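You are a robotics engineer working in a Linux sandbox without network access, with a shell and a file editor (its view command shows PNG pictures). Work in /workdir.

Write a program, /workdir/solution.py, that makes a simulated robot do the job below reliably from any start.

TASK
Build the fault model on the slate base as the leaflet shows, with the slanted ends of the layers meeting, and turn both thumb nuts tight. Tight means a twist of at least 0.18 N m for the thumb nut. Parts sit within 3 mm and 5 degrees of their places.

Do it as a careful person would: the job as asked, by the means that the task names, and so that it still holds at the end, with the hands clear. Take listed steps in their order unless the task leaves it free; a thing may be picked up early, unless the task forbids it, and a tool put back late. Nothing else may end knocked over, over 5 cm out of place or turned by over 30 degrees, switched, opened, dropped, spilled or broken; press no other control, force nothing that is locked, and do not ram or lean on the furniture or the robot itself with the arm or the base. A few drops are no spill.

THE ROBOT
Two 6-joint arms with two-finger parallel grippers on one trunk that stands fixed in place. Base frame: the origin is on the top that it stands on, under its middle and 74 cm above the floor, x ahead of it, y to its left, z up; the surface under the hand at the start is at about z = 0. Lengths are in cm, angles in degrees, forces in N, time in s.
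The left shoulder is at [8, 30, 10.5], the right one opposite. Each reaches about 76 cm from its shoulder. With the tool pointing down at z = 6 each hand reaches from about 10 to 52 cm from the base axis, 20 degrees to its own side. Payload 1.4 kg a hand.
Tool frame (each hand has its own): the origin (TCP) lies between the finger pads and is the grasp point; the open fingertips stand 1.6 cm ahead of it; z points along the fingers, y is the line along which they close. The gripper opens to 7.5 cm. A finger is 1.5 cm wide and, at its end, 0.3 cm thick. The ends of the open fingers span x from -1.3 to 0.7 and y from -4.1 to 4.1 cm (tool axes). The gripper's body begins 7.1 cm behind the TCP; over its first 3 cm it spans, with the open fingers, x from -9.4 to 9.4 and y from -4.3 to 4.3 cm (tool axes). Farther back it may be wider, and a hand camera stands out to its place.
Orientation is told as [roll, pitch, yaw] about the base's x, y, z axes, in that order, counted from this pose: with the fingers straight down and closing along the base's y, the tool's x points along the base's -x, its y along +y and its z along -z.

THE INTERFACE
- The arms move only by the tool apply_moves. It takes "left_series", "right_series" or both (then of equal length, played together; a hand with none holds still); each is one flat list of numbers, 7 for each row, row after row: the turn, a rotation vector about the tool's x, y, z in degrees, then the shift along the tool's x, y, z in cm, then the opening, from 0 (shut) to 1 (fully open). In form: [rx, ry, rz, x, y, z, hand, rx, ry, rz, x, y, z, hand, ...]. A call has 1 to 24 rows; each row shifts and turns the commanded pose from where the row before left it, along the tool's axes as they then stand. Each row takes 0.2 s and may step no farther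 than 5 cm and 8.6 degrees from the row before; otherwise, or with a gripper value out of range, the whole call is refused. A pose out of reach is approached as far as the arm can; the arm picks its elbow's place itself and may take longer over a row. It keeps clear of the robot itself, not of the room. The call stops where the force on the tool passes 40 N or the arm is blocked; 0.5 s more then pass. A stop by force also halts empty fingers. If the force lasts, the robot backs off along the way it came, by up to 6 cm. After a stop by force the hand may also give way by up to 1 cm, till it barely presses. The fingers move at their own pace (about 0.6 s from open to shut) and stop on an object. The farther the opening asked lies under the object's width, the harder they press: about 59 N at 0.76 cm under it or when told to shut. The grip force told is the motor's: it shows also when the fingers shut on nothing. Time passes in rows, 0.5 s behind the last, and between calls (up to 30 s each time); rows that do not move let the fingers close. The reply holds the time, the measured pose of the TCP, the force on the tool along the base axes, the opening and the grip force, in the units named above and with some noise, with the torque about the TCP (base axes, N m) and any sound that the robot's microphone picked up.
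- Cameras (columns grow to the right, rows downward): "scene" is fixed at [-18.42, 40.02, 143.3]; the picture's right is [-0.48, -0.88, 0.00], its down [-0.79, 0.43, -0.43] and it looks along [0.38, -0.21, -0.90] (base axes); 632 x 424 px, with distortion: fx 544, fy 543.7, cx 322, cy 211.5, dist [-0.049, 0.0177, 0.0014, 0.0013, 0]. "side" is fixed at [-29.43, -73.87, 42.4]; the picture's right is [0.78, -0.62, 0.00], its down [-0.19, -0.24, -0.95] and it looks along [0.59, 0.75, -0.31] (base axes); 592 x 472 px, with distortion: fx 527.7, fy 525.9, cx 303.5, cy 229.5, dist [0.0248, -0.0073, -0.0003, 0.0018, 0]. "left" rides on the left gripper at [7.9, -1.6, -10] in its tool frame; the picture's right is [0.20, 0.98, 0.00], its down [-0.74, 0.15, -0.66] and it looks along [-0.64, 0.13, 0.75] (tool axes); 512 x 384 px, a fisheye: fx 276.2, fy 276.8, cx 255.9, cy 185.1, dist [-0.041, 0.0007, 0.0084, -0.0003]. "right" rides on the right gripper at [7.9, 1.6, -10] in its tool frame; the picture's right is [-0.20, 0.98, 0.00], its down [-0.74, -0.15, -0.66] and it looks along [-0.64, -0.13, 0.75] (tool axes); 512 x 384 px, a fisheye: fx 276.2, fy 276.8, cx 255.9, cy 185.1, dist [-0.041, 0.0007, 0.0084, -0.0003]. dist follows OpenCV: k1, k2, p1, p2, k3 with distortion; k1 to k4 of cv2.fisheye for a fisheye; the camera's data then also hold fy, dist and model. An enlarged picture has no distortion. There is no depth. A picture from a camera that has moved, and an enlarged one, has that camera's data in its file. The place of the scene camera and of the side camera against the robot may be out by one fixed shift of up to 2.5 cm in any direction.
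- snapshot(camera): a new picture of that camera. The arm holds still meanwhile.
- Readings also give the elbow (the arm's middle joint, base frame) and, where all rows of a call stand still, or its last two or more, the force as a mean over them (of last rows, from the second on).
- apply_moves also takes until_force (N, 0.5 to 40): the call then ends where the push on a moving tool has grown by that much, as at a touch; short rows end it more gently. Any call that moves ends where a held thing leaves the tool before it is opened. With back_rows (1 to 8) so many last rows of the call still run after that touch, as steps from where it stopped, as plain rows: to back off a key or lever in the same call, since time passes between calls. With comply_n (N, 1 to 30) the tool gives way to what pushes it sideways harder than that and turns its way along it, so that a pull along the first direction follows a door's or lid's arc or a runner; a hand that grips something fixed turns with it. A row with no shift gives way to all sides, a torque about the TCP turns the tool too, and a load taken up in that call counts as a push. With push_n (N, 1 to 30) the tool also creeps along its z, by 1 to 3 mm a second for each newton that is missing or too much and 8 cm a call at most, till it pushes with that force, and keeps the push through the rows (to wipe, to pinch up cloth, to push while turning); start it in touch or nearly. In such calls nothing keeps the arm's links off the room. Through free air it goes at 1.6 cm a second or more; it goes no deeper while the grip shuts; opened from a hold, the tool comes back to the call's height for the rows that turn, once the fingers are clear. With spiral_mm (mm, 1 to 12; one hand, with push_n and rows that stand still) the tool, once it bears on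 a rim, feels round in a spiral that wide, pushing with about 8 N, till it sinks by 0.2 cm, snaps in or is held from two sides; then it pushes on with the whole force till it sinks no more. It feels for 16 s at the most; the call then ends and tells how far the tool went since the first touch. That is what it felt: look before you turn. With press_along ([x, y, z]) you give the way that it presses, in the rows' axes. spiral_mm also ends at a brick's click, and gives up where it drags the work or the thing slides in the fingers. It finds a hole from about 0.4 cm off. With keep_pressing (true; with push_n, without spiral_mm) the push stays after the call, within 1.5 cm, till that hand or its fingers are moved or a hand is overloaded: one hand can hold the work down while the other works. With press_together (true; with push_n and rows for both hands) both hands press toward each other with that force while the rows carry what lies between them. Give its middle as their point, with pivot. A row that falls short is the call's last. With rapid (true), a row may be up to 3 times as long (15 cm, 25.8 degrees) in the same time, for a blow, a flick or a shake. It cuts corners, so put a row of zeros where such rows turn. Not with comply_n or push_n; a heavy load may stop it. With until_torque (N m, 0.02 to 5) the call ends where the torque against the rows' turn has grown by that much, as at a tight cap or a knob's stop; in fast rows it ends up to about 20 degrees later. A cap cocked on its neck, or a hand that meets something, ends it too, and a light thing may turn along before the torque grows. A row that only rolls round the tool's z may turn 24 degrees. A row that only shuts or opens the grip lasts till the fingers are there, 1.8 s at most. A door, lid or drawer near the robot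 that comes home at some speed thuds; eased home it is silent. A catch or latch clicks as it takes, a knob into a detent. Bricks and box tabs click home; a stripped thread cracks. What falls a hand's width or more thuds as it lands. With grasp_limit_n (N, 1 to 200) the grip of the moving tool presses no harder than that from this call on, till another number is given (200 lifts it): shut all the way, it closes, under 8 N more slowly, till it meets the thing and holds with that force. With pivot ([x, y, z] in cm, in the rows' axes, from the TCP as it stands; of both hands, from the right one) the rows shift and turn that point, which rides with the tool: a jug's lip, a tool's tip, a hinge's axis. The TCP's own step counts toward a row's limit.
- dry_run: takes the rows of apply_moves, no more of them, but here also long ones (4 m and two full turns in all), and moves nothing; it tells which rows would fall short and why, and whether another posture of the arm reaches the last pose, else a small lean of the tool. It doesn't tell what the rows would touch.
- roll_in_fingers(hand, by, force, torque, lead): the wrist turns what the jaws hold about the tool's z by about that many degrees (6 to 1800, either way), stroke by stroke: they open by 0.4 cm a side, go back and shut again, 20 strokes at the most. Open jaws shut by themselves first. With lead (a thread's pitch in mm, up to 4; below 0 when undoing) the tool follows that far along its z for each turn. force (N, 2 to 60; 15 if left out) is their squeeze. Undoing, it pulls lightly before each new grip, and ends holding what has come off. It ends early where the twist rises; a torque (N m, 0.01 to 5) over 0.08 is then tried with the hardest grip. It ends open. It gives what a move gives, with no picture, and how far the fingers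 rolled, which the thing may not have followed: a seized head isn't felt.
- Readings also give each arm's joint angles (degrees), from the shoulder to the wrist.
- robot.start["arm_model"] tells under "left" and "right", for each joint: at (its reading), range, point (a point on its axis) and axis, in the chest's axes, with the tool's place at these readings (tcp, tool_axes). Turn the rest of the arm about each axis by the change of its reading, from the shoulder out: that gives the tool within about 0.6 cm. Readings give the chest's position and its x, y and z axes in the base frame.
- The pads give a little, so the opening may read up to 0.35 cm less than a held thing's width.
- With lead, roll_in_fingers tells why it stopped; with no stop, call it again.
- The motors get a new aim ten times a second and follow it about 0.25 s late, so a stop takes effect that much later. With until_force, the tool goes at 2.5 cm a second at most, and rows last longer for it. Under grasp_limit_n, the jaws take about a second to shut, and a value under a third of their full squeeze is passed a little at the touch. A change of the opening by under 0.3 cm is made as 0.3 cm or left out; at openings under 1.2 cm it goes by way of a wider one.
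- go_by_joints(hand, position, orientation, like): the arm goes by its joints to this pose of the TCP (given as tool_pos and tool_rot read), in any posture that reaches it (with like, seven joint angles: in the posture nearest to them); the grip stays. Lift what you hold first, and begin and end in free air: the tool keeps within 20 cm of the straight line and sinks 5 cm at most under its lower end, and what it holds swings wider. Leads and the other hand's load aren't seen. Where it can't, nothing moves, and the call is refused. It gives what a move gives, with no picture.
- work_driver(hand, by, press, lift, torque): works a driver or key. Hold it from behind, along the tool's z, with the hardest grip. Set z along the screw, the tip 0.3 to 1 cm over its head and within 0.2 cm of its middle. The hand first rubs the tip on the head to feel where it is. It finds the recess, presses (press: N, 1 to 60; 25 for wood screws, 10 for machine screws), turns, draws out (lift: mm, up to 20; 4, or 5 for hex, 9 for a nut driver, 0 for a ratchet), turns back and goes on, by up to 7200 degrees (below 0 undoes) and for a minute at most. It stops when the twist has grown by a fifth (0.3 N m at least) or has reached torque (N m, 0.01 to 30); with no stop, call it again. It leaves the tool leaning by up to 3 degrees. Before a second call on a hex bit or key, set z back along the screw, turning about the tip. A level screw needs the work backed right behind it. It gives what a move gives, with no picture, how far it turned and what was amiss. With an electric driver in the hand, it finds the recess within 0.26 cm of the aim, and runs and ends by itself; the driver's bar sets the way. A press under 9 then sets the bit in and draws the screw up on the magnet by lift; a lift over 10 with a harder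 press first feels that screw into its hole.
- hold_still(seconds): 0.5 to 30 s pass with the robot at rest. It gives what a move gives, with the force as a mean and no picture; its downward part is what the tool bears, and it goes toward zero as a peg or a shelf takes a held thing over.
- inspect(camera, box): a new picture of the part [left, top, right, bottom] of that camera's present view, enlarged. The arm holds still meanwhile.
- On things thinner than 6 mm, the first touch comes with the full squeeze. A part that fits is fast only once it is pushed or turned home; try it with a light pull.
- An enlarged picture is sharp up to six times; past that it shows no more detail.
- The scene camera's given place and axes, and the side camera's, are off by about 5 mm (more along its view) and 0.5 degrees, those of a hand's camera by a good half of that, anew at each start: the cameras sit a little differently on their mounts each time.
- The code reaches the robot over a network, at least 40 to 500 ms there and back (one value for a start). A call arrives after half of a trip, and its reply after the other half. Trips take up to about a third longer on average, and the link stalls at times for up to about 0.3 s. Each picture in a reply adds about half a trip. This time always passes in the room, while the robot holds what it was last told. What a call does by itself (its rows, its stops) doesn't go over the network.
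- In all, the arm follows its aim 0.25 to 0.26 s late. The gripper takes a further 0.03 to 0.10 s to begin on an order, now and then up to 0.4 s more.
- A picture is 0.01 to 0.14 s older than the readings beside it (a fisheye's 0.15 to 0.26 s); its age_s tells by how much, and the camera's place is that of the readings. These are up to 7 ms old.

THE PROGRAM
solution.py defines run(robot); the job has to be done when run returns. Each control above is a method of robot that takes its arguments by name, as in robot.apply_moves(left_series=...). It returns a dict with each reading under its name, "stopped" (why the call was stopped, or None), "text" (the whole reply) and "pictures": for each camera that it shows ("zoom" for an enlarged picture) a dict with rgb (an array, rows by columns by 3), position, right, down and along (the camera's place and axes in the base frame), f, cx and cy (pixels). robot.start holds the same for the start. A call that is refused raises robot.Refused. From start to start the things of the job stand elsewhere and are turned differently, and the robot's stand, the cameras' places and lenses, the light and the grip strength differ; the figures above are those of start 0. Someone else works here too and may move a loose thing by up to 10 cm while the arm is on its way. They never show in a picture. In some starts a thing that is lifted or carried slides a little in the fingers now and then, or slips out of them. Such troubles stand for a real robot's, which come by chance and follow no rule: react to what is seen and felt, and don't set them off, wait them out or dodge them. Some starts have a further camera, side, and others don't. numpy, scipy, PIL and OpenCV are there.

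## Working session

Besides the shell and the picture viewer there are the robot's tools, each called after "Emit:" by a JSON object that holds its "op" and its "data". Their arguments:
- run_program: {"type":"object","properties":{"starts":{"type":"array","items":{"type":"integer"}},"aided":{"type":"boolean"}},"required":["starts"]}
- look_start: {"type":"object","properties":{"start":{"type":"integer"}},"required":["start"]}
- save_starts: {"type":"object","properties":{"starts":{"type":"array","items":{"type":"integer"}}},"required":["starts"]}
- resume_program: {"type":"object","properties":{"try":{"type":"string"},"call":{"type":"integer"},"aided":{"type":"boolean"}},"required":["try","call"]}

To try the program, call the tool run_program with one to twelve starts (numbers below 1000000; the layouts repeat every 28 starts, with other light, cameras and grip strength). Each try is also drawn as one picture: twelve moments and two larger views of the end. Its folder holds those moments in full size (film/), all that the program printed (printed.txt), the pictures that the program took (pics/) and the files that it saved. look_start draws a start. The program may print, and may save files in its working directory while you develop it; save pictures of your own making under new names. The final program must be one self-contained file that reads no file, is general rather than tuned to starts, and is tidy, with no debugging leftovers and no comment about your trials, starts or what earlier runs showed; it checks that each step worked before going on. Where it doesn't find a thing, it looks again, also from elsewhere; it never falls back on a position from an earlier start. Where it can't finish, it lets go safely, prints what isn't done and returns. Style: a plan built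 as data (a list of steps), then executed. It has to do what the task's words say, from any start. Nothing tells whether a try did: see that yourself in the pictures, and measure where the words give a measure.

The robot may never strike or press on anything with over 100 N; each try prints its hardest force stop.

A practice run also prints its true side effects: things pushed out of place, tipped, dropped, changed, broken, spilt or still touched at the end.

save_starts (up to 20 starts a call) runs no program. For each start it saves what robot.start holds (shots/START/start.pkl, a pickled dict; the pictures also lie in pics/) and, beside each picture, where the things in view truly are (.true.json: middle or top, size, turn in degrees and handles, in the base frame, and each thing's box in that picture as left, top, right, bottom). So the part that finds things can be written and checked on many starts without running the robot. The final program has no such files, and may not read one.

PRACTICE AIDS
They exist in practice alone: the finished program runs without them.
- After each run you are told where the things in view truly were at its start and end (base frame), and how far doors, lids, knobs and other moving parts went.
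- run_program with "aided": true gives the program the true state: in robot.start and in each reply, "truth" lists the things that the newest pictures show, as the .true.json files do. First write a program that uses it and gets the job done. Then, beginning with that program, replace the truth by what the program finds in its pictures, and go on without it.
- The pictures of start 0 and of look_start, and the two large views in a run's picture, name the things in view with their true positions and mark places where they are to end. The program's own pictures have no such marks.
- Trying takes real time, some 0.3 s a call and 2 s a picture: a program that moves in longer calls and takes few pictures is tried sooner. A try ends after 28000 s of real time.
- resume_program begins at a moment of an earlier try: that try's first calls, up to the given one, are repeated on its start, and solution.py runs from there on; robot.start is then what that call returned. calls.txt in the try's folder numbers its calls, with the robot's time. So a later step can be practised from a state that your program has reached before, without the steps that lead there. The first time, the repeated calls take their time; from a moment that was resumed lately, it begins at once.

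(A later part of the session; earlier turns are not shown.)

```bash
cd /workdir && cat src/i_afind.py
```

```text
# ---------------------------------------------------------------- finding things

# Colours against that of the table's top, as logarithms: brightness, red over green, green over blue.
TINTS = {"top": (0, 0, 0), "black": (-0.4, -0.02, -0.08), "pink": (0.36, 0.2, -0.03), "red": (-0.2, 0.56, 0.13),
         "blue": (0.02, -0.21, -0.23), "cream": (0.45, 0.01, 0.03), "green": (-0.19, -0.21, 0.39),
         "yellow": (0.11, 0.13, 0.69), "amber": (-0.05, 0.25, 0.45)}
ARM_LENGTH = 72.0


class Survey:
    """Which tint each pixel of a view has, and which pixels show nothing that is known already."""

    def __init__(self, room, view):
        self.room, self.view, self.suspects = room, view, []
        self.pixels = np.stack(np.meshgrid(np.arange(0.0, view.width, 4), np.arange(0.0, view.height, 4)), -1)
        rays = view.rays(self.pixels) @ view.T[:3, :3].T
        self.ground = view.T[:3, 3] + rays * (view.T[2, 3] / np.maximum(-rays[:, 2:], 0.2))
        self.known = ~in_picture(view, self.pixels.reshape(-1, 2), -1)
        for body, T, grow in view.robot + [(body, T, 1.0) for body, T in room.fixtures]:
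            self.cover(body, T, grow)
        ahead = np.linalg.norm(self.ground - (30, 0, 0), axis=1) + 999 * self.known
        near = self.pixels.reshape(-1, 2)[ahead <= max(35, np.percentile(ahead, 15))].astype(int)
        self.top = np.median(np.log(view.levels[near[:, 1], near[:, 0]] + 10), 0)
        self.like = self.likeness(view, 0.7)

    def likeness(self, view, blur):
        """For each tint, an image of how much more like it than like the others each pixel is."""
        light = np.log(cv2.GaussianBlur(view.levels, (0, 0), blur) + 10) - self.top
        colour = np.dstack([light.mean(2), light[..., 0] - light[..., 1], light[..., 1] - light[..., 2]])
        like = {name: 1 / (1e-3 + np.square((colour - tint) * (0.45, 1, 1)).sum(2)) ** 3
                for name, tint in TINTS.items()}
        total = sum(like.values())
        return {name: (image / total).astype(np.float32) for name, image in like.items()}

    def shadow(self, body, T, grow):
        back = inv(T)
        return body.hides(apply(back, self.view.T[:3, 3]), apply(back, self.ground), grow)

    def cover(self, body, T, grow):
        self.known |= self.shadow(body, T, grow)

    def match(self, shape, poses):
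        """How well a shape's colour fills it, and ends round it, at each pose; and how much of it is in sight."""
        own = sum(self.like[tint] for tint in shape.tints)
        sight = (~self.known).reshape(self.pixels.shape[:2]).astype(np.float32)
        shares = []
        for points, images in ((shape.inside, [own]), (shape.around, [own, self.like["top"]])):
            pixels = self.view.project(points @ np.swapaxes(poses[:, :3, :3], 1, 2) + poses[:, None, :3, 3])
            seen = sample(sight, pixels / 4) * in_picture(self.view, pixels, 0)
            shares.append(seen.mean(1))
            shares += [(sample(image, pixels) * seen).sum(1) / (seen.sum(1) + 1e-6) for image in images]
        visible, filled, _, spilt, bare = shares
        return filled * (1 - spilt) * np.minimum(1, bare / shape.bare + 0.01 / shape.bare), visible

    def likeliest(self, shape, tried):
        """The best match of a shape on the table, away from places already tried: its score and its middle's pose."""
        own, pitch = sum(self.like[tint] for tint in shape.tints), shape.pitch
        grid = np.stack(np.meshgrid(np.arange(0, ARM_LENGTH + 10, pitch), np.arange(-100, 100, pitch), 0), -1)[:, :, 0]
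        pixels, places = self.view.project(grid + shape.inside.mean(0) * UP), grid.reshape(-1, 3)
        keep = cdist(places, [arm.kin.foot for arm in self.room.arms]).min(1) < ARM_LENGTH
        if shape.bare > 0.1:
            keep &= cv2.dilate(sample(own, pixels) * in_picture(self.view, pixels), np.ones((3, 3))).ravel() > 0.5
        for T in tried:
            keep &= np.linalg.norm(places - T[:3, 3], axis=1) > 5 * pitch
        places, best = places[keep], (0.0, None)
        for yaw in shape.headings if len(places) else ():
            poses = np.tile(turn(z=yaw) @ shift(-shape.middle[0]), (len(places), 1, 1))
            poses[:, :3, 3] += places
            score, visible = self.match(shape, poses)
            score *= np.clip(2 * visible / shape.in_sight - 1, 0, 1) * (0.9 + 0.1 * visible)
            if score.max() > best[0]:
                best = (score.max(), flat(*places[score.argmax(), :2], yaw))
        return best

    def identify(self, kin, middle):
        """Find out from an enlarged picture which of some like things lies at a pose, and give it its spot."""
        room, first = self.room, kin[0].shape
        outline = np.vstack([first.around] + [solid.corners for solid in first.solids]) - (first.middle[0], 0, 0)
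        view, fits = room.zoom(self.view, apply(middle, outline), 10), []
        doubt = leeway(0.7, 0.7, 5, first.pitch, first.pitch, 0.5)
        for thing in kin:
            tries, blockers = [], room.blockers(view, thing)
            for swivel in first.ways_round:
                T = middle @ turn(z=swivel) @ shift(-thing.shape.middle[0])
                tries.append(locate(view, thing.shape, inv(view.T) @ T, doubt, blockers))
            fit = max(tries, key=lambda fit: fit.rightness(thing.shape))
            fit.world = view.T @ fit.T
            fits.append((fit.merit(thing.shape) - 1e-6 * thing.placed, thing, fit))
        _, thing, fit = max(fits, key=lambda entry: entry[0])
        note_fit(view, thing, fit)  # dev
        log("    identify", thing.name, *["%.2f/%.3f" % (f.score, f.evidence(t.shape)) for _, t, f in fits])  # dev
        if fit.count >= 20 and fit.score > (thing.shape.proof if fit.evidence(thing.shape) > 0.03 else 0.85):
            if thing.spot:
                next(other for other in kin if not other.spot).spot = thing.spot
            room.pin(view, thing, fit)
            for other in kin:
                if other.spot and 0 < np.linalg.norm(other.centre - thing.centre) < 2.2:
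                    other.spot = None
            for body, T in room.bodies([other for other in room.things if thing not in (other, other.base)]):
                self.cover(body, T, 0.2)

    def patches(self, lost):
        """Points on the table, on things or by the rods, where a lost thing's colour is seen but not accounted for."""
        room, shape, known = self.room, lost.shape, self.known.copy()
        places = dots(np.arange(0, ARM_LENGTH + 10, 0.7), np.arange(-100, 100, 0.7), 0)
        places = places[cdist(places, [arm.kin.foot for arm in room.arms]).min(1) < ARM_LENGTH]
        tops = np.zeros(len(places))
        for thing in filter(lambda thing: thing.placed, room.things):
            solid = thing.shape.solid
            if thing is room.leaflet or (thing is not room.base and set(thing.shape.tints) & set(shape.tints)):
                known |= self.shadow(solid, thing.T, 0.2)
            if room.base in (thing, thing.base):
                under = solid.hides(thing.shape.middle + 999 * UP, apply(inv(thing.T), places))
                tops = np.maximum(tops, under * apply(thing.T, solid.corners)[:, 2].max())
        levels = [places + tops[:, None] * UP] + [places[(tops > 0) & (tops < z - 2)] + z * UP for z in (6.5, 11)]
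        places, odds = np.vstack(levels) + shape.top / 2 * UP, np.repeat((1.0, 0.7, 0.8), list(map(len, levels)))
        own, sight = sum(self.like[tint] for tint in shape.tints), np.float32(~known).reshape(self.pixels.shape[:2])
        shares = []
        for radius in np.array([0.1, 0.3, 0.6, 1.5]) * shape.width:
            pixels = self.view.project(places[:, None] + arc_marks((0, 0, 0), radius, 12)[:, :3])
            shares.append((sample(own, pixels) * sample(sight, pixels / 4) * in_picture(self.view, pixels)).mean(1))
        filled = np.mean(shares[:3], 0)
        score = odds * filled * (filled > 0.35) * (1 - 0.7 * shares[3])
        score /= 1 + np.square((places - lost.tumbled_at)[:, :2] / 30).sum(1)
        for eye, point in lost.looks:
            same_view = gap(eye, self.view.T)[0] < 3
            score[np.linalg.norm(places - point, axis=1) < 0.6 * shape.width] *= 0.4 if same_view else 0.9
        while score.max() > 0.1:
            best = places[score.argmax()]
            score[np.linalg.norm(places - best, axis=1) < 0.8 * shape.width] = 0
            yield best

    def make_out(self, thing, point):
        """Fit a tumbled thing round a point: the worth (over 1.05 if it is true), picture, fit and shape."""
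        room, shape = self.room, thing.shape
        view = room.close_up(self.view, point, shape.length / 2 + 0.8 * shape.width)
        like, bodies, blockers = self.likeness(view, 3.0), room.bodies([thing]), room.blockers(view, thing)
        colour = 2 * sum(like[tint] for tint in shape.tints) - 1
        distance = np.linalg.norm(point - view.T[:3, 3])
        span = 0.8 * shape.width * view.f[0] / distance
        poses = inv(view.T) @ shift(*point) @ shape.attitudes() @ shift(*-shape.middle)
        level = poses[(view.T @ poses)[:, 2, 2] > 0.999]
        fits = [(fit_freely(view, way_up, T, doubt, blockers), way_up) for some, count in ((poses, 12), (level, 2))
                for start in search_edges(view, shape, some, span, (), span / 22, count, colour)
                for way_up, T, doubt in either_way(shape, start, 8, 3)]
        covered = np.array([coverage(view, way_up, fit.T, colour)[0] for fit, way_up in fits])
        worths = 0.3 * covered / max(covered.max(), 0.2 * span ** 2)
        for k, (fit, way_up) in enumerate(fits):
            points = moved(view.T @ fit.T, way_up.balls)
            afloat = min(points[:, 2].min(), clearance(points, bodies).min())
            worths[k] += fit.likeness(way_up) - 0.15 * max(abs(afloat - 0.3) - 0.45 - 0.003 * distance, 0)
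        fit, way_up = fits[worths.argmax()]
        note_fit(view, thing, fit)  # dev
        log("    make out", thing.name, point, "%.2f/%.2f%s" % (worths.max(), fit.score, "U" * way_up.upside_down), apply(view.T @ fit.T, shape.middle), round(tilt_of(view.T @ fit.T)))  # dev
        return worths.max(), view, fit, way_up

    def find_tumbled(self, thing):
        most = 1.05
        for point in itertools.islice(self.patches(thing), 3 if self.view.arm else 6):
            worth, view, fit, shape = self.make_out(thing, point)
            thing.looks.append((self.view.T, point))
            if worth > 0.85:
                self.suspects.append(point * (1, 1, 0))
            if worth > most:
                most, thing.shape = worth, shape
                self.room.lay(view, thing, fit)
            if most > 1.18:
                break

    def run(self, sure=()):
        """Forget the spots that are seen to be empty, unless they are sure, and look for all that is missing."""
        room = self.room
        for thing in room.loose():
            if not thing.spot and thing.tumbled_at is not None:
                self.find_tumbled(thing)
            if thing.spot and not lies_flat(thing.T):
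                self.cover(thing.shape.solid, thing.T, 0.5)
        for thing in room.layers + room.nuts:
            if thing.spot and thing.tumbled_at is None and thing not in sure:
                near = np.array([shift(x, y) @ thing.T for x in (-0.5, 0, 0.5) for y in (-0.5, 0, 0.5)])
                score, visible = self.match(thing.shape, near)
                if visible.min() > 0.95 and score.max() < 0.3:
                    log("    gone", thing.name, score.max())  # dev
                    thing.forget()
        for body, T in room.bodies():
            self.cover(body, T, 0.2)
        for name in dict.fromkeys(thing.kind for thing in room.missing()):
            kin, tried = [thing for thing in room.loose() if thing.kind == name], []
            while len(tried) < 5 and not all(thing.spot for thing in kin):
                score, middle = max((self.likeliest(thing.shape, tried) for thing in kin), key=lambda entry: entry[0])
                if score < 0.4:
                    break
                log("    candidate", name, round(score, 2), middle[:2, 3], round(yaw_of(middle)))  # dev
                self.identify(kin, middle)
                tried.append(middle)
                if score > 0.55:
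                    self.suspects.append(middle[:3, 3])

    def explains(self, points):
        """Whether the view shows bare table at each of some points."""
        pixels = self.view.project(points)[None]
        return ((sample(cv2.blur(self.like["top"], (5, 5)), pixels) > 0.7) & in_picture(self.view, pixels))[0]


def park(arm):
    """Swing an arm out to its own side."""
    if abs(arm.q[0] - 95 * arm.outward) > 5 or arm.tool[2, 3] < 12:
        arm.travel(arm.at_polar(95 * arm.outward, 24, 14, 0, -8))


def glance(room, arm=None):
    """See, without moving, whether things still lie where they did, and where they are if not."""
    views = [room.snapshot(each) for each in dict.fromkeys([arm, None])]
    if arm:
        room.learn_from(views[0])
    Survey(room, views[-1]).run()
    if arm and room.missing():
        Survey(room, views[0]).run()


def lookouts(room, arm, suits=lambda T: True):
    """Some free poses over the table to look from."""
    rng, found, obstacles = np.random.default_rng(0), [], room.fixed() + room.bodies()
    for _ in range(20000):
        T = arm.at_polar(*rng.uniform((-110, 16, 8, -110, -40, -12), (110, 45, 24, 110, 10, 12)))
        if (suits(T) and room.table.height(T[:3, 3]) < 10 and arm.margin(T) > 7
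                and arm.leeway([T], hand_balls(FULL_OPENING), obstacles + room.guarded) > 5):
            found.append(T)
            if len(found) == 80:
                break
    return found


def well_seen(T, points):
    """Which points on the table the camera of a hand at pose T sees steeply, and not behind the fingers."""
    rays = apply(inv(T), points) - CAMERA * (1, 0, 1)
    distance = np.linalg.norm(rays, axis=1)
    rays /= distance[:, None]
    return ((distance < 50) & (rays @ (-0.64, 0, 0.77) > 0.8) & (rays @ (-0.75, 0, 0.66) < 0.93)
            & (rays @ T[2, :3] < -0.6))


def search(room, wanted):
    """Look for all that is missing, from above and then from the hands, till the wanted things are found."""
    cells = dots(np.arange(3, ARM_LENGTH, 3.0), np.arange(-90, 91, 3.0), 0)
    unseen, suspected = np.ones(len(cells)), np.zeros(len(cells), bool)

    def look(arm=None):
        survey = Survey(room, room.snapshot(arm))
        survey.run()
        room.mark_table()
        unseen[survey.explains(cells)] *= 0.2
        for place in survey.suspects:
            near = np.linalg.norm(cells - place, axis=1) < 5
            unseen[near & ~suspected], suspected[near] = 10, True
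        unseen[clearance(np.c_[cells, np.zeros(len(cells))], room.bodies()) < 2] = 0
        log("   missing", [thing.name for thing in room.missing()])  # dev
        return not set(wanted) & set(room.missing())

    for arm in room.arms:
        park(arm)
    if look():
        return True
    views = [(arm, T, well_seen(T, cells)) for arm in room.arms for T in lookouts(room, arm)]
    for _ in range(min(14, len(views))):
        worth = unseen / (1 + np.maximum(room.table.height(cells), 0) / 6) ** 2
        arm, T, seen = views.pop(int(np.argmax([worth @ seen for _, _, seen in views])))
        park(room.other(arm))
        arm.aperture = arm.aperture if arm.load else FULL_OPENING
        if arm.leeway([T], arm.cargo(), room.obstacles(arm)) > 3:
            arm.travel(T, 3.0)
            if look(arm) or look():
                return True
        unseen[seen] *= 0.1
    return False


def find(room, *things):
    """Make sure that it is known where some things are, and how they lie."""
    if set(things) & set(room.missing()) and not search(room, things):
        lost = [thing for thing in things if not thing.placed]
        for thing in set(lost) - {room.base, room.leaflet}:
            if thing.tumbled_at is None and room.base.placed:
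                thing.tumbled_at = room.base.centre
        raise Trouble("not found: " + ", ".join(thing.name for thing in lost))
    for thing in things:
        if thing.spot and thing.tumbled_at is not None:
            examine(room, thing)


def in_full_view(T, point, cos=0.9):
    """Whether the camera of a hand at pose T has a point close by, in a cone ahead of the fingers."""
    ray = apply(inv(T), point) - CAMERA * (1, 0, 1)
    return cos * np.linalg.norm(ray) < ray @ (-0.35, 0, 0.94) < 40


def close_looks(room, thing):
    """Arms and poses from which a thing is seen well, the best first and each from a new side."""
    centre, face = thing.centre, apply(thing.T, thing.shape.inside) + 0.3 * UP
    normal, bodies, looks = thing.T[:3, 2] + UP, [(body, inv(T)) for body, T in room.bodies([thing])], []
    for arm in room.arms:
        for T in lookouts(room, arm, functools.partial(in_full_view, point=centre, cos=0.96)):
            eye = apply(T, CAMERA * (1, 0, 1))
            distance = np.linalg.norm(eye - centre)
            hidden = np.any([body.hides(apply(back, eye), apply(back, face)) for body, back in bodies], 0)
            hidden = hidden | [not in_full_view(T, point) for point in face]
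            steep = min(0.85, (eye - centre) @ normal / distance / np.linalg.norm(normal))
            looks.append([steep - 0.6 * hidden.mean() - abs(distance - 20) / 50, arm, T, eye])
    while looks:
        _, arm, T, eye = looks.pop(int(np.argmax([look[0] for look in looks])))
        for look in looks:
            look[0] -= max(0.0, 0.5 - np.linalg.norm(look[3] - eye) / 30)
        yield arm, T


def examine(room, thing):
    """Find out from close by how a tumbled thing lies, and which way up."""
    best, upright = {}, 0.0
    for arm, look in itertools.islice(close_looks(room, thing), 4):
        park(room.other(arm))
        arm.aperture = FULL_OPENING
        arm.travel(look, 3.0)
        view, now = room.close_up(room.snapshot(arm), thing.centre, thing.shape.length / 2 + 2.5), [0.0, 0.0]
        for shape, T, doubt in either_way(thing.shape, inv(view.T) @ thing.T, 3, 0.5):
            fit = locate(view, shape, T, doubt, room.blockers(view, thing))
            now[shape.upside_down] = max(now[shape.upside_down], fit.likeness(shape))
            if fit.likeness(shape) > best.get(shape.upside_down, (0.8,))[0]:
                best[shape.upside_down] = fit.likeness(shape), view, fit, shape
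                note_fit(view, thing, fit)  # dev
        log("    look", np.array(now))  # dev
        if max(now) > 0.8:
            upright += now[0] - now[1]
            likeness, view, fit, thing.shape = best.get(upright < 0, best[now[1] > now[0]])
            room.lay(view, thing, fit)
            if abs(upright) > 0.25 and likeness > 0.9:
                break
    if not best:
        thing.spot = None
        raise Trouble("the %s can't be made out" % thing.name)
    thing.tumbled_at = None if lies_flat(thing.T) else thing.centre
    note_lie(room, thing)  # dev
    seats = [thing.shape.seat] if thing in room.layers else [shift(x, 0, NUT_STARTS) for x in (-INNER_ROD, INNER_ROD)]
    for seat in seats if not thing.shape.upside_down else ():
        if thing.shape.is_seated(inv(room.base.T @ seat) @ thing.T):
            thing.spot, thing.base, thing.seat = None, room.base, seat
```

```bash
cd /workdir && cat src/h_room.py src/i_calibrate.py
```

```text
# ---------------------------------------------------------------- what the robot knows of the room


def lies_flat(T):
    return abs(T[2, 3]) < 1e-3 and T[2, 2] > 1 - 1e-6


class Thing:
    """Something that rests at a spot, is built onto the base, is in a hand, or is missing.

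    While tumbled_at is a point, it may lie any way up near there, and on or against other things.
    """

    def __init__(self, shape):
        self.shape, self.name = shape, shape.name
        self.kind = self.name.replace("left ", "").replace("right ", "")
        self.spot = self.base = self.seat = self.tumbled_at = None
        self.misses, self.looks = 0, []

    def tumble(self, point):
        self.tumbled_at, self.spot, self.base, self.looks = point, None, None, []

    def forget(self):
        """Note that it isn't at its spot. Someone may have put it elsewhere, but that isn't assumed for ever."""
        self.misses += 1
        if self.misses > 2 or self.shape.upside_down or self.tumbled_at is not None:
            self.tumbled_at = self.centre
        self.spot = None

    @property
    def placed(self):
        return self.base.placed if self.base else self.spot is not None

    @property
    def T(self):
        return self.base.T @ self.seat if self.base else self.spot.model()[0]

    @property
    def centre(self):
        return apply(self.T, self.shape.middle)


class Room:
    def __init__(self, robot):
        self.robot, self.reading = robot, robot.start
        self.estimate = Estimate()
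        self.scene = self.estimate.add(np.zeros(6), FixedEye.DEVIATION)
        self.arms = [Arm(self, "left"), Arm(self, "right")]
        self.base, self.leaflet = Thing(Base()), Thing(Leaflet())
        self.layers = [Thing(Layer(side, level)) for side in (-1, 1) for level in range(6)]
        self.nuts = [Thing(Nut()), Thing(Nut())]
        self.things = [self.base, self.leaflet] + self.layers + self.nuts
        feet = [arm.kin.foot for arm in self.arms]
        self.fixtures = [(solid, np.eye(4)) for solid in fixed_solids(feet)]
        self.guarded = [(body, np.eye(4)) for body in guarded_bodies(feet)]
        self.table = Solid([(x, y, z) for x, y, _ in feet + [(25, 0, 0)] for z in (-50, 50)])

    def mark_table(self):
        """What lies between the places where things were found and the robot's feet is table."""
        points = [(*thing.centre[:2], z) for thing in self.things if thing.placed for z in (-50, 50)]
        self.table = Solid([*self.table.corners, *points])

    def fixed(self):
        """The robot's fixed parts, and the space where a tall thing that isn't found yet may stand."""
        unknown = [thing.shape.haunt for thing in (self.base, self.leaflet) if not thing.placed]
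        return self.fixtures + [(solid, np.eye(4)) for solid in unknown]

    def loose(self):
        held = [arm.load for arm in self.arms]
        return [thing for thing in self.things if not thing.base and thing not in held]

    def missing(self):
        return [thing for thing in self.loose() if not thing.spot]

    def other(self, arm):
        return self.arms[arm is self.arms[0]]

    def bodies(self, without=()):
        return [(solid, T) for thing in self.things if thing.placed and thing not in without
                for T in [thing.T] for solid in thing.shape.solids]

    def obstacles(self, arm, without=()):
        return self.fixed() + self.bodies(without) + [(Balls(self.other(arm).balls()), np.eye(4))]

    def rest(self, seconds=0.5):
        self.reading = self.robot.hold_still(seconds=seconds)
        for arm in self.arms:
            arm.update()

    # Pictures

    def view(self, picture, arm=None):
        view = View(picture)
        view.arm = arm
        view.eye = HandEye(arm.model, arm.q, arm.play, view.T) if arm else FixedEye(self.estimate, self.scene, view.T)
        view.T = view.eye.model()[0]
        view.robot = [(Balls(other.balls()), np.eye(4), 0.7) for other in self.arms if other is not arm]
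        view.robot += [(solid, arm.tool, 0.15) for solid in hand_solids(arm.opening + 0.2)] if arm else []
        view.robot += [(each.load.shape.solid, each.tool @ inv(each.grasp), 0.2) for each in self.arms if each.load]
        return view

    def snapshot(self, arm=None):
        """A picture from a hand's camera, or from the scene camera."""
        if arm:
            self.rest()
        camera = arm.side if arm else "scene"
        return self.view(self.robot.snapshot(camera=camera)["pictures"][camera], arm)

    def zoom(self, view, points, border):
        """An enlarged picture of the part of a view that holds some points."""
        pixels = view.project(points)
        size = np.array([view.width, view.height])
        low, high = np.clip(pixels.min(0) - border, 0, size - 24), np.clip(pixels.max(0) + border, 24, size)
        reply = self.robot.inspect(camera=view.arm.side if view.arm else "scene", box=[int(v) for v in (*low, *high)])
        return self.view(reply["pictures"]["zoom"], view.arm)

    def close_up(self, view, centre, radius):
        """An enlarged picture of what lies round a point."""
        return self.zoom(view, centre + radius * np.vstack([view.T[:3, :2].T, -view.T[:3, :2].T]), 0)

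    def blockers(self, view, thing):
        back, slate = inv(view.T), thing.base and thing.base.shape.solid
        found = [(body, T, 0.05) for body, T in self.bodies([thing]) if body is not slate]
        found += [entry for entry in view.robot if entry[0] is not thing.shape.solid]
        return [(body, back @ T, grow) for body, T, grow in found]

    def fit(self, view, thing, spot, extra=0.0, part=None):
        """Fit a thing, or a part of it, near a spot; extra is a further covariance."""
        view.T, shape = view.eye.model()[0], part or thing.shape
        T, covariance = self.estimate.expect(view.eye, spot)
        centre = apply(T, shape.middle)
        if centre[2] < 1 or not in_picture(view, view.pixels(centre), -0.3 * view.width):
            return Fit(T)
        fit = locate(view, shape, T, 2 * covariance + extra, self.blockers(view, thing))
        fit.world = view.T @ fit.T
        note_fit(view, thing, fit)  # dev
        return fit

    def pin(self, view, thing, fit, slack=3.0, swivel=10.0, T=None):
        """Give a thing a new spot, from a fit."""
        T = fit.world if T is None else T
        thing.spot = Spot(self.estimate, flat(T[0, 3], T[1, 3], yaw_of(T)), slack, swivel)
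        self.estimate.record(view.eye, thing.spot, fit)
        self.estimate.solve()

    def lay(self, view, thing, fit):
        """Give a tumbled thing its spot, from a fit: flat on the table if it nearly is."""
        shape, T = thing.shape, view.T @ fit.T
        if apply(T, shape.solid.corners)[:, 2].max() < shape.top + 0.5 and tilt_of(T) < 20:
            x, y, _ = view.on_plane(view.pixels(apply(fit.T, shape.middle)), shape.middle[2])[0]
            T = flat(x, y, yaw_of(T)) @ shift(-shape.middle[0])
        thing.spot = Spot(self.estimate, T, 0.3, 2.0)

    def on_a_rod(self, shape, T):
        """Whether a rod goes through a hole of a shape at a pose."""
        if lies_flat(T) or tilt_of(T) > 25:
            return False
        holes = apply(inv(self.base.T) @ T, dots(shape.bores, [0], 0))
        near = cdist(np.abs(holes[:, :2]), [(INNER_ROD, 0), (OUTER_ROD, 0)]).min(1) < 0.7
        return (near & (holes[:, 2] < INNER_TOP - 0.15)).any()

    def learn_from(self, view, without=()):
        """Let the loose things that a hand's camera shows sharpen the estimate; forget those that aren't there."""
        for thing in [self.base] + self.layers:
            if thing.spot and thing not in without and thing.tumbled_at is None and gap(thing.T, view.T)[0] < 45:
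                fit = self.fit(view, thing, thing.spot)
                if fit.count >= 40 and fit.score > thing.shape.clear:
                    self.estimate.record(view.eye, thing.spot, fit)
                elif fit.count >= 60 and fit.score < 0.4 and thing is not self.base:
                    log("    moved", thing.name)  # dev
                    thing.forget()
        if self.estimate.fresh:
            self.estimate.solve()

    def refind(self, view, thing):
        """Measure a loose thing's place anew; False if it doesn't lie there as was thought."""
        propped = not lies_flat(thing.T)
        fit = self.fit(view, thing, thing.spot, leeway(propped, propped, 3.0, 0.6, 0.6, 0.3 * propped))
        if fit.count < 20 or fit.score < thing.shape.clear:
            thing.forget()
            return False
        if propped:
            self.lay(view, thing, fit)
            return True
        self.pin(view, thing, fit, 0.6, 3.0, thing.T)
        return thing in self.nuts or thing.shape.upside_down or not self.mistaken(view, thing, fit)

    def mistaken(self, view, layer, fit):
        """Whether a picture shows a layer the other way round, or its twin; the spots are then put right."""
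        shape, blockers = layer.shape, self.blockers(view, layer)
        turned = fit.T @ about(shape.middle, (0, 0, 180, 0, 0, 0))
        other = locate(view, shape, turned, leeway(0.3, 0.3, 0.3, 1.0, 0.1, 0.1), blockers)
        log("      round %.2f %.2f" % (fit.rightness(shape), other.rightness(shape)))  # dev
        if other.count >= 20 and other.rightness(shape) > fit.rightness(shape) + 0.02:
            self.pin(view, layer, other, T=view.T @ other.T)
            return True
        for twin in self.loose():
            if twin.kind == layer.kind and twin is not layer and twin.tumbled_at is None:
                other = locate(view, twin.shape, fit.T, leeway(0.3, 0.3, 0.3, 0.1, 0.1, 0.1), blockers)
                log("      twin %.2f %.2f" % (fit.merit(shape), other.merit(twin.shape)))  # dev
                if other.merit(twin.shape) > fit.merit(shape) + 0.08:
                    layer.spot, twin.spot = twin.spot, layer.spot
                    return True
        return False

    def see_load(self, view, covariance):
        """Measure how the thing lies in the fingers; whether it is there."""
        arm = view.arm
        view.T = view.eye.model()[0]
        expected = inv(view.T) @ arm.tool @ inv(arm.grasp)
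        fit = locate(view, arm.load.shape, expected, covariance, self.blockers(view, arm.load))
        note_fit(view, arm.load, fit)  # dev
        if fit.count < 20 or fit.score < arm.load.shape.clear - 0.1:
            return False
        arm.grasp = inv(view.T @ fit.T) @ arm.tool
        return True
# ---------------------------------------------------------------- getting to know the arms


def calibrate(room, arm):
    """Look at the base from the poses where the arm's model is least sure."""
    find(room, room.base, room.leaflet)
    park(room.other(arm))

    def doubt(T):
        q = arm.joints(T)
        eye = HandEye(arm.model, q, 0.0, arm.kin.forward(q))
        C, J = eye.model()
        J = adjoint(inv(C)) @ J * np.array([0.2, 0.2, 0.2, 1, 1, 1])[:, None]
        return np.trace(J @ room.estimate.covariance[np.ix_(eye.index, eye.index)] @ J.T)

    poses, seen = lookouts(room, arm, functools.partial(in_full_view, point=room.base.centre)), 0
    for _ in range(min(12, len(poses))):
        T = poses.pop(int(np.argmax([doubt(T) / (60 + arm.span(arm.q, arm.joints(T))) for T in poses])))
        arm.travel(T, 4.0 if seen < 2 else 2.5)
        view = room.snapshot(arm)
        fit = room.fit(view, room.base, room.base.spot)
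        if fit.count >= 60 and fit.score > 0.68:
            room.estimate.record(view.eye, room.base.spot, fit)
            room.estimate.solve()
            room.learn_from(view, [room.base])
            seen += 1
        if seen == 7:
            return
    room.base.spot, arm.model = None, arm.new_model()
    raise Trouble("the %s hand's camera doesn't find the base" % arm.side)


def see_base(room, view):
    """The base's pose as a hand's camera has it."""
    fit = room.fit(view, room.base, room.base.spot)
    if fit.count < 30:
        return room.base.T
    if fit.score < 0.42:
        room.base.spot = None
        raise Trouble("the base is not where it was")
    room.estimate.record(view.eye, room.base.spot, fit)
    room.estimate.solve()
    view.T = view.eye.model()[0]
    note_base(room, view.T @ fit.T)  # dev
    return view.T @ fit.T


def label_vote(room, view):
    """Above zero if the label seems to be at the base's -y: it is brighter than the slate beside it."""
    T = see_base(room, view)
    T = inv(view.T) @ T
    side, levels = np.sign(inv(T)[1, 3]), []
    for xs in (np.linspace(-4.5, 4.5, 12), (-12, -10.5, -9, -7.5, 7.5, 9, 10.5, 12)):
        points = apply(T, np.vstack([dots(xs, [side * 5.95], z) for z in (0.8, 1.1, 1.4)]))
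        points = points[unhidden(view, points, room.blockers(view, room.base))]
        if len(points) < 9:
            return 0.0
        levels.append(np.percentile(sample(view.levels, view.pixels(points)[None]).mean(2), 60))
    log("   label", side, math.log((levels[0] + 10) / (levels[1] + 10)))  # dev
    return -side * np.clip(math.log((levels[0] + 10) / (levels[1] + 10)) / 0.28 - 1, -1, 1)


def read_label(room):
    """Look at a long face of the base, and turn the base's frame so that the label is at -y."""
    find(room, room.base)
    base, votes = room.base.T, 0.0

    def faces_side(T):
        eye = apply(inv(base) @ T, CAMERA * (1, 0, 1))
        face = np.array([0, math.copysign(6, eye[1]), 1])
        return abs(eye[1]) - 6 > 0.45 * np.linalg.norm(eye - face) and in_full_view(T, apply(base, face))

    for arm in reversed(room.arms):
        for T in lookouts(room, arm, faces_side)[:4]:
            park(room.other(arm))
            arm.travel(T)
            votes += label_vote(room, room.snapshot(arm))
            if abs(votes) > 1.5:
                room.base.spot = room.base.spot if votes > 0 else room.base.spot.turned_round()
                room.base.shape.headings = yaw_of(room.base.T) + np.arange(-80, 81, 10)
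                return
    raise Trouble("the base's label can't be made out")
```

```bash
cd /workdir && awk '/== screw the right thumb nut tight 1/{p=1} p' runs/046_start226/log.txt | grep -B1 "make out thumb nut \[ *\(38\|39\|40\|41\)\.[0-9]* *-\(8\|9\|10\|11\)\." | grep -A1 "left\|right" | cut -c1-160 | head -60; ls runs/046_start226 | head -20; ls runs/046_start226/film | head -20; cat cp.py; cat src/x_res.py
```

```text
      fit 356 left thumb nut 0.7 33
    make out thumb nut [ 39.9  -10.4    0.72] 0.59/0.70 [ 40.61 -10.81   0.26] 42
--
      fit 517 left thumb nut 0.71 33
    make out thumb nut [ 39.9  -10.4    0.72] 0.55/0.71 [ 41.46 -12.74  -0.74] 39
--
      fit 852 left thumb nut 0.91 51
    make out thumb nut [ 39.9  -10.4    0.72] 1.22/0.91 [40.01 -9.61  1.26] 39
--
      fit 1017 left thumb nut 0.85 31
    make out thumb nut [ 39.9  -10.4    0.72] 0.73/0.85 [39.59 -9.17  1.31] 42
--
      fit 1268 left thumb nut 0.56 63
    make out thumb nut [ 39.9  -10.4    0.72] 0.94/0.56U [40.16 -9.74  1.33] 49
calls.txt
film
film.png
fit_001.jpg
fit_002.jpg
fit_003.jpg
fit_004.jpg
fit_005.jpg
fit_006.jpg
fit_007.jpg
fit_008.jpg
fit_009.jpg
fit_010.jpg
fit_011.jpg
fit_012.jpg
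fit_013.jpg
fit_014.jpg
fit_015.jpg
fit_016.jpg
fit_017.jpg
00_0s.png
01_3239s.png
02_3716s.png
03_4035s.png
04_4268s.png
05_4412s.png
06_4560s.png
07_4686s.png
08_4810s.png
09_4882s.png
10_4925s.png
11_4966s.png
"""cp.py RUN N: the call number of checkpoint N."""
import sys,re
run,n=sys.argv[1],int(sys.argv[2])
t=[float(m[2]) for l in open('/workdir/runs/%s/log.txt'%run) for m in [re.match(r'saved room(\d+).pkl t (\S+)',l)] if m and int(m[1])==n][0]
print(run,n,[l.strip() for l in open('/workdir/runs/%s/calls.txt'%run) if abs(float(l.split()[1])-t)<0.45 and 'hold' in l])
import glob,re
def run(robot):
    t=robot.start['time_s']; found=[]
    for f in glob.glob('/workdir/runs/%s_*/log.txt'%RUN):
        for m in re.finditer(r'saved (room\d+.pkl) t (\S+)',open(f).read()):
            if abs(float(m[2])-t)<0.3: found.append(f[:-7]+m[1])
    room=min((load_room(robot,f) for f in found),key=lambda r:sum(np.abs(np.array(r.reading[s+'_tool_pos'])-robot.start[s+'_tool_pos']).sum() for s in ('left','right')))
    thing=next((a.load for a in room.arms if a.load),None)
    if not thing:
        thing=next(t for t in room.layers+room.nuts if not t.base and not t.spot) if RUN=='030' else next(t for t in room.layers+room.nuts if not t.base)
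        if RUN=='030': thing.tumble(room.base.centre)
    log('CASE',found,thing.name,true_of(room,thing))
    def get(room):
        if not DEV.get('first'): DEV['first']=1; recover(room)
        find(room,room.base,thing)
        if thing.base: log('seated'); check_seat(room,builder(room,thing)[0],thing); return
        if thing in room.layers: arm,grasps=builder(room,thing)
        else: sw=Swing(room,1); arm,grasps=sw.arm,all_round(sw.arm,thing,sw.grasp)
        fetch(room,thing,arm,grasps); set_down(room,arm); park(arm); log('GOT',true_of(room,thing))
    builtins.print(perform(room,'get',get,()))
ATTEMPTS=3
RUN='030'
```

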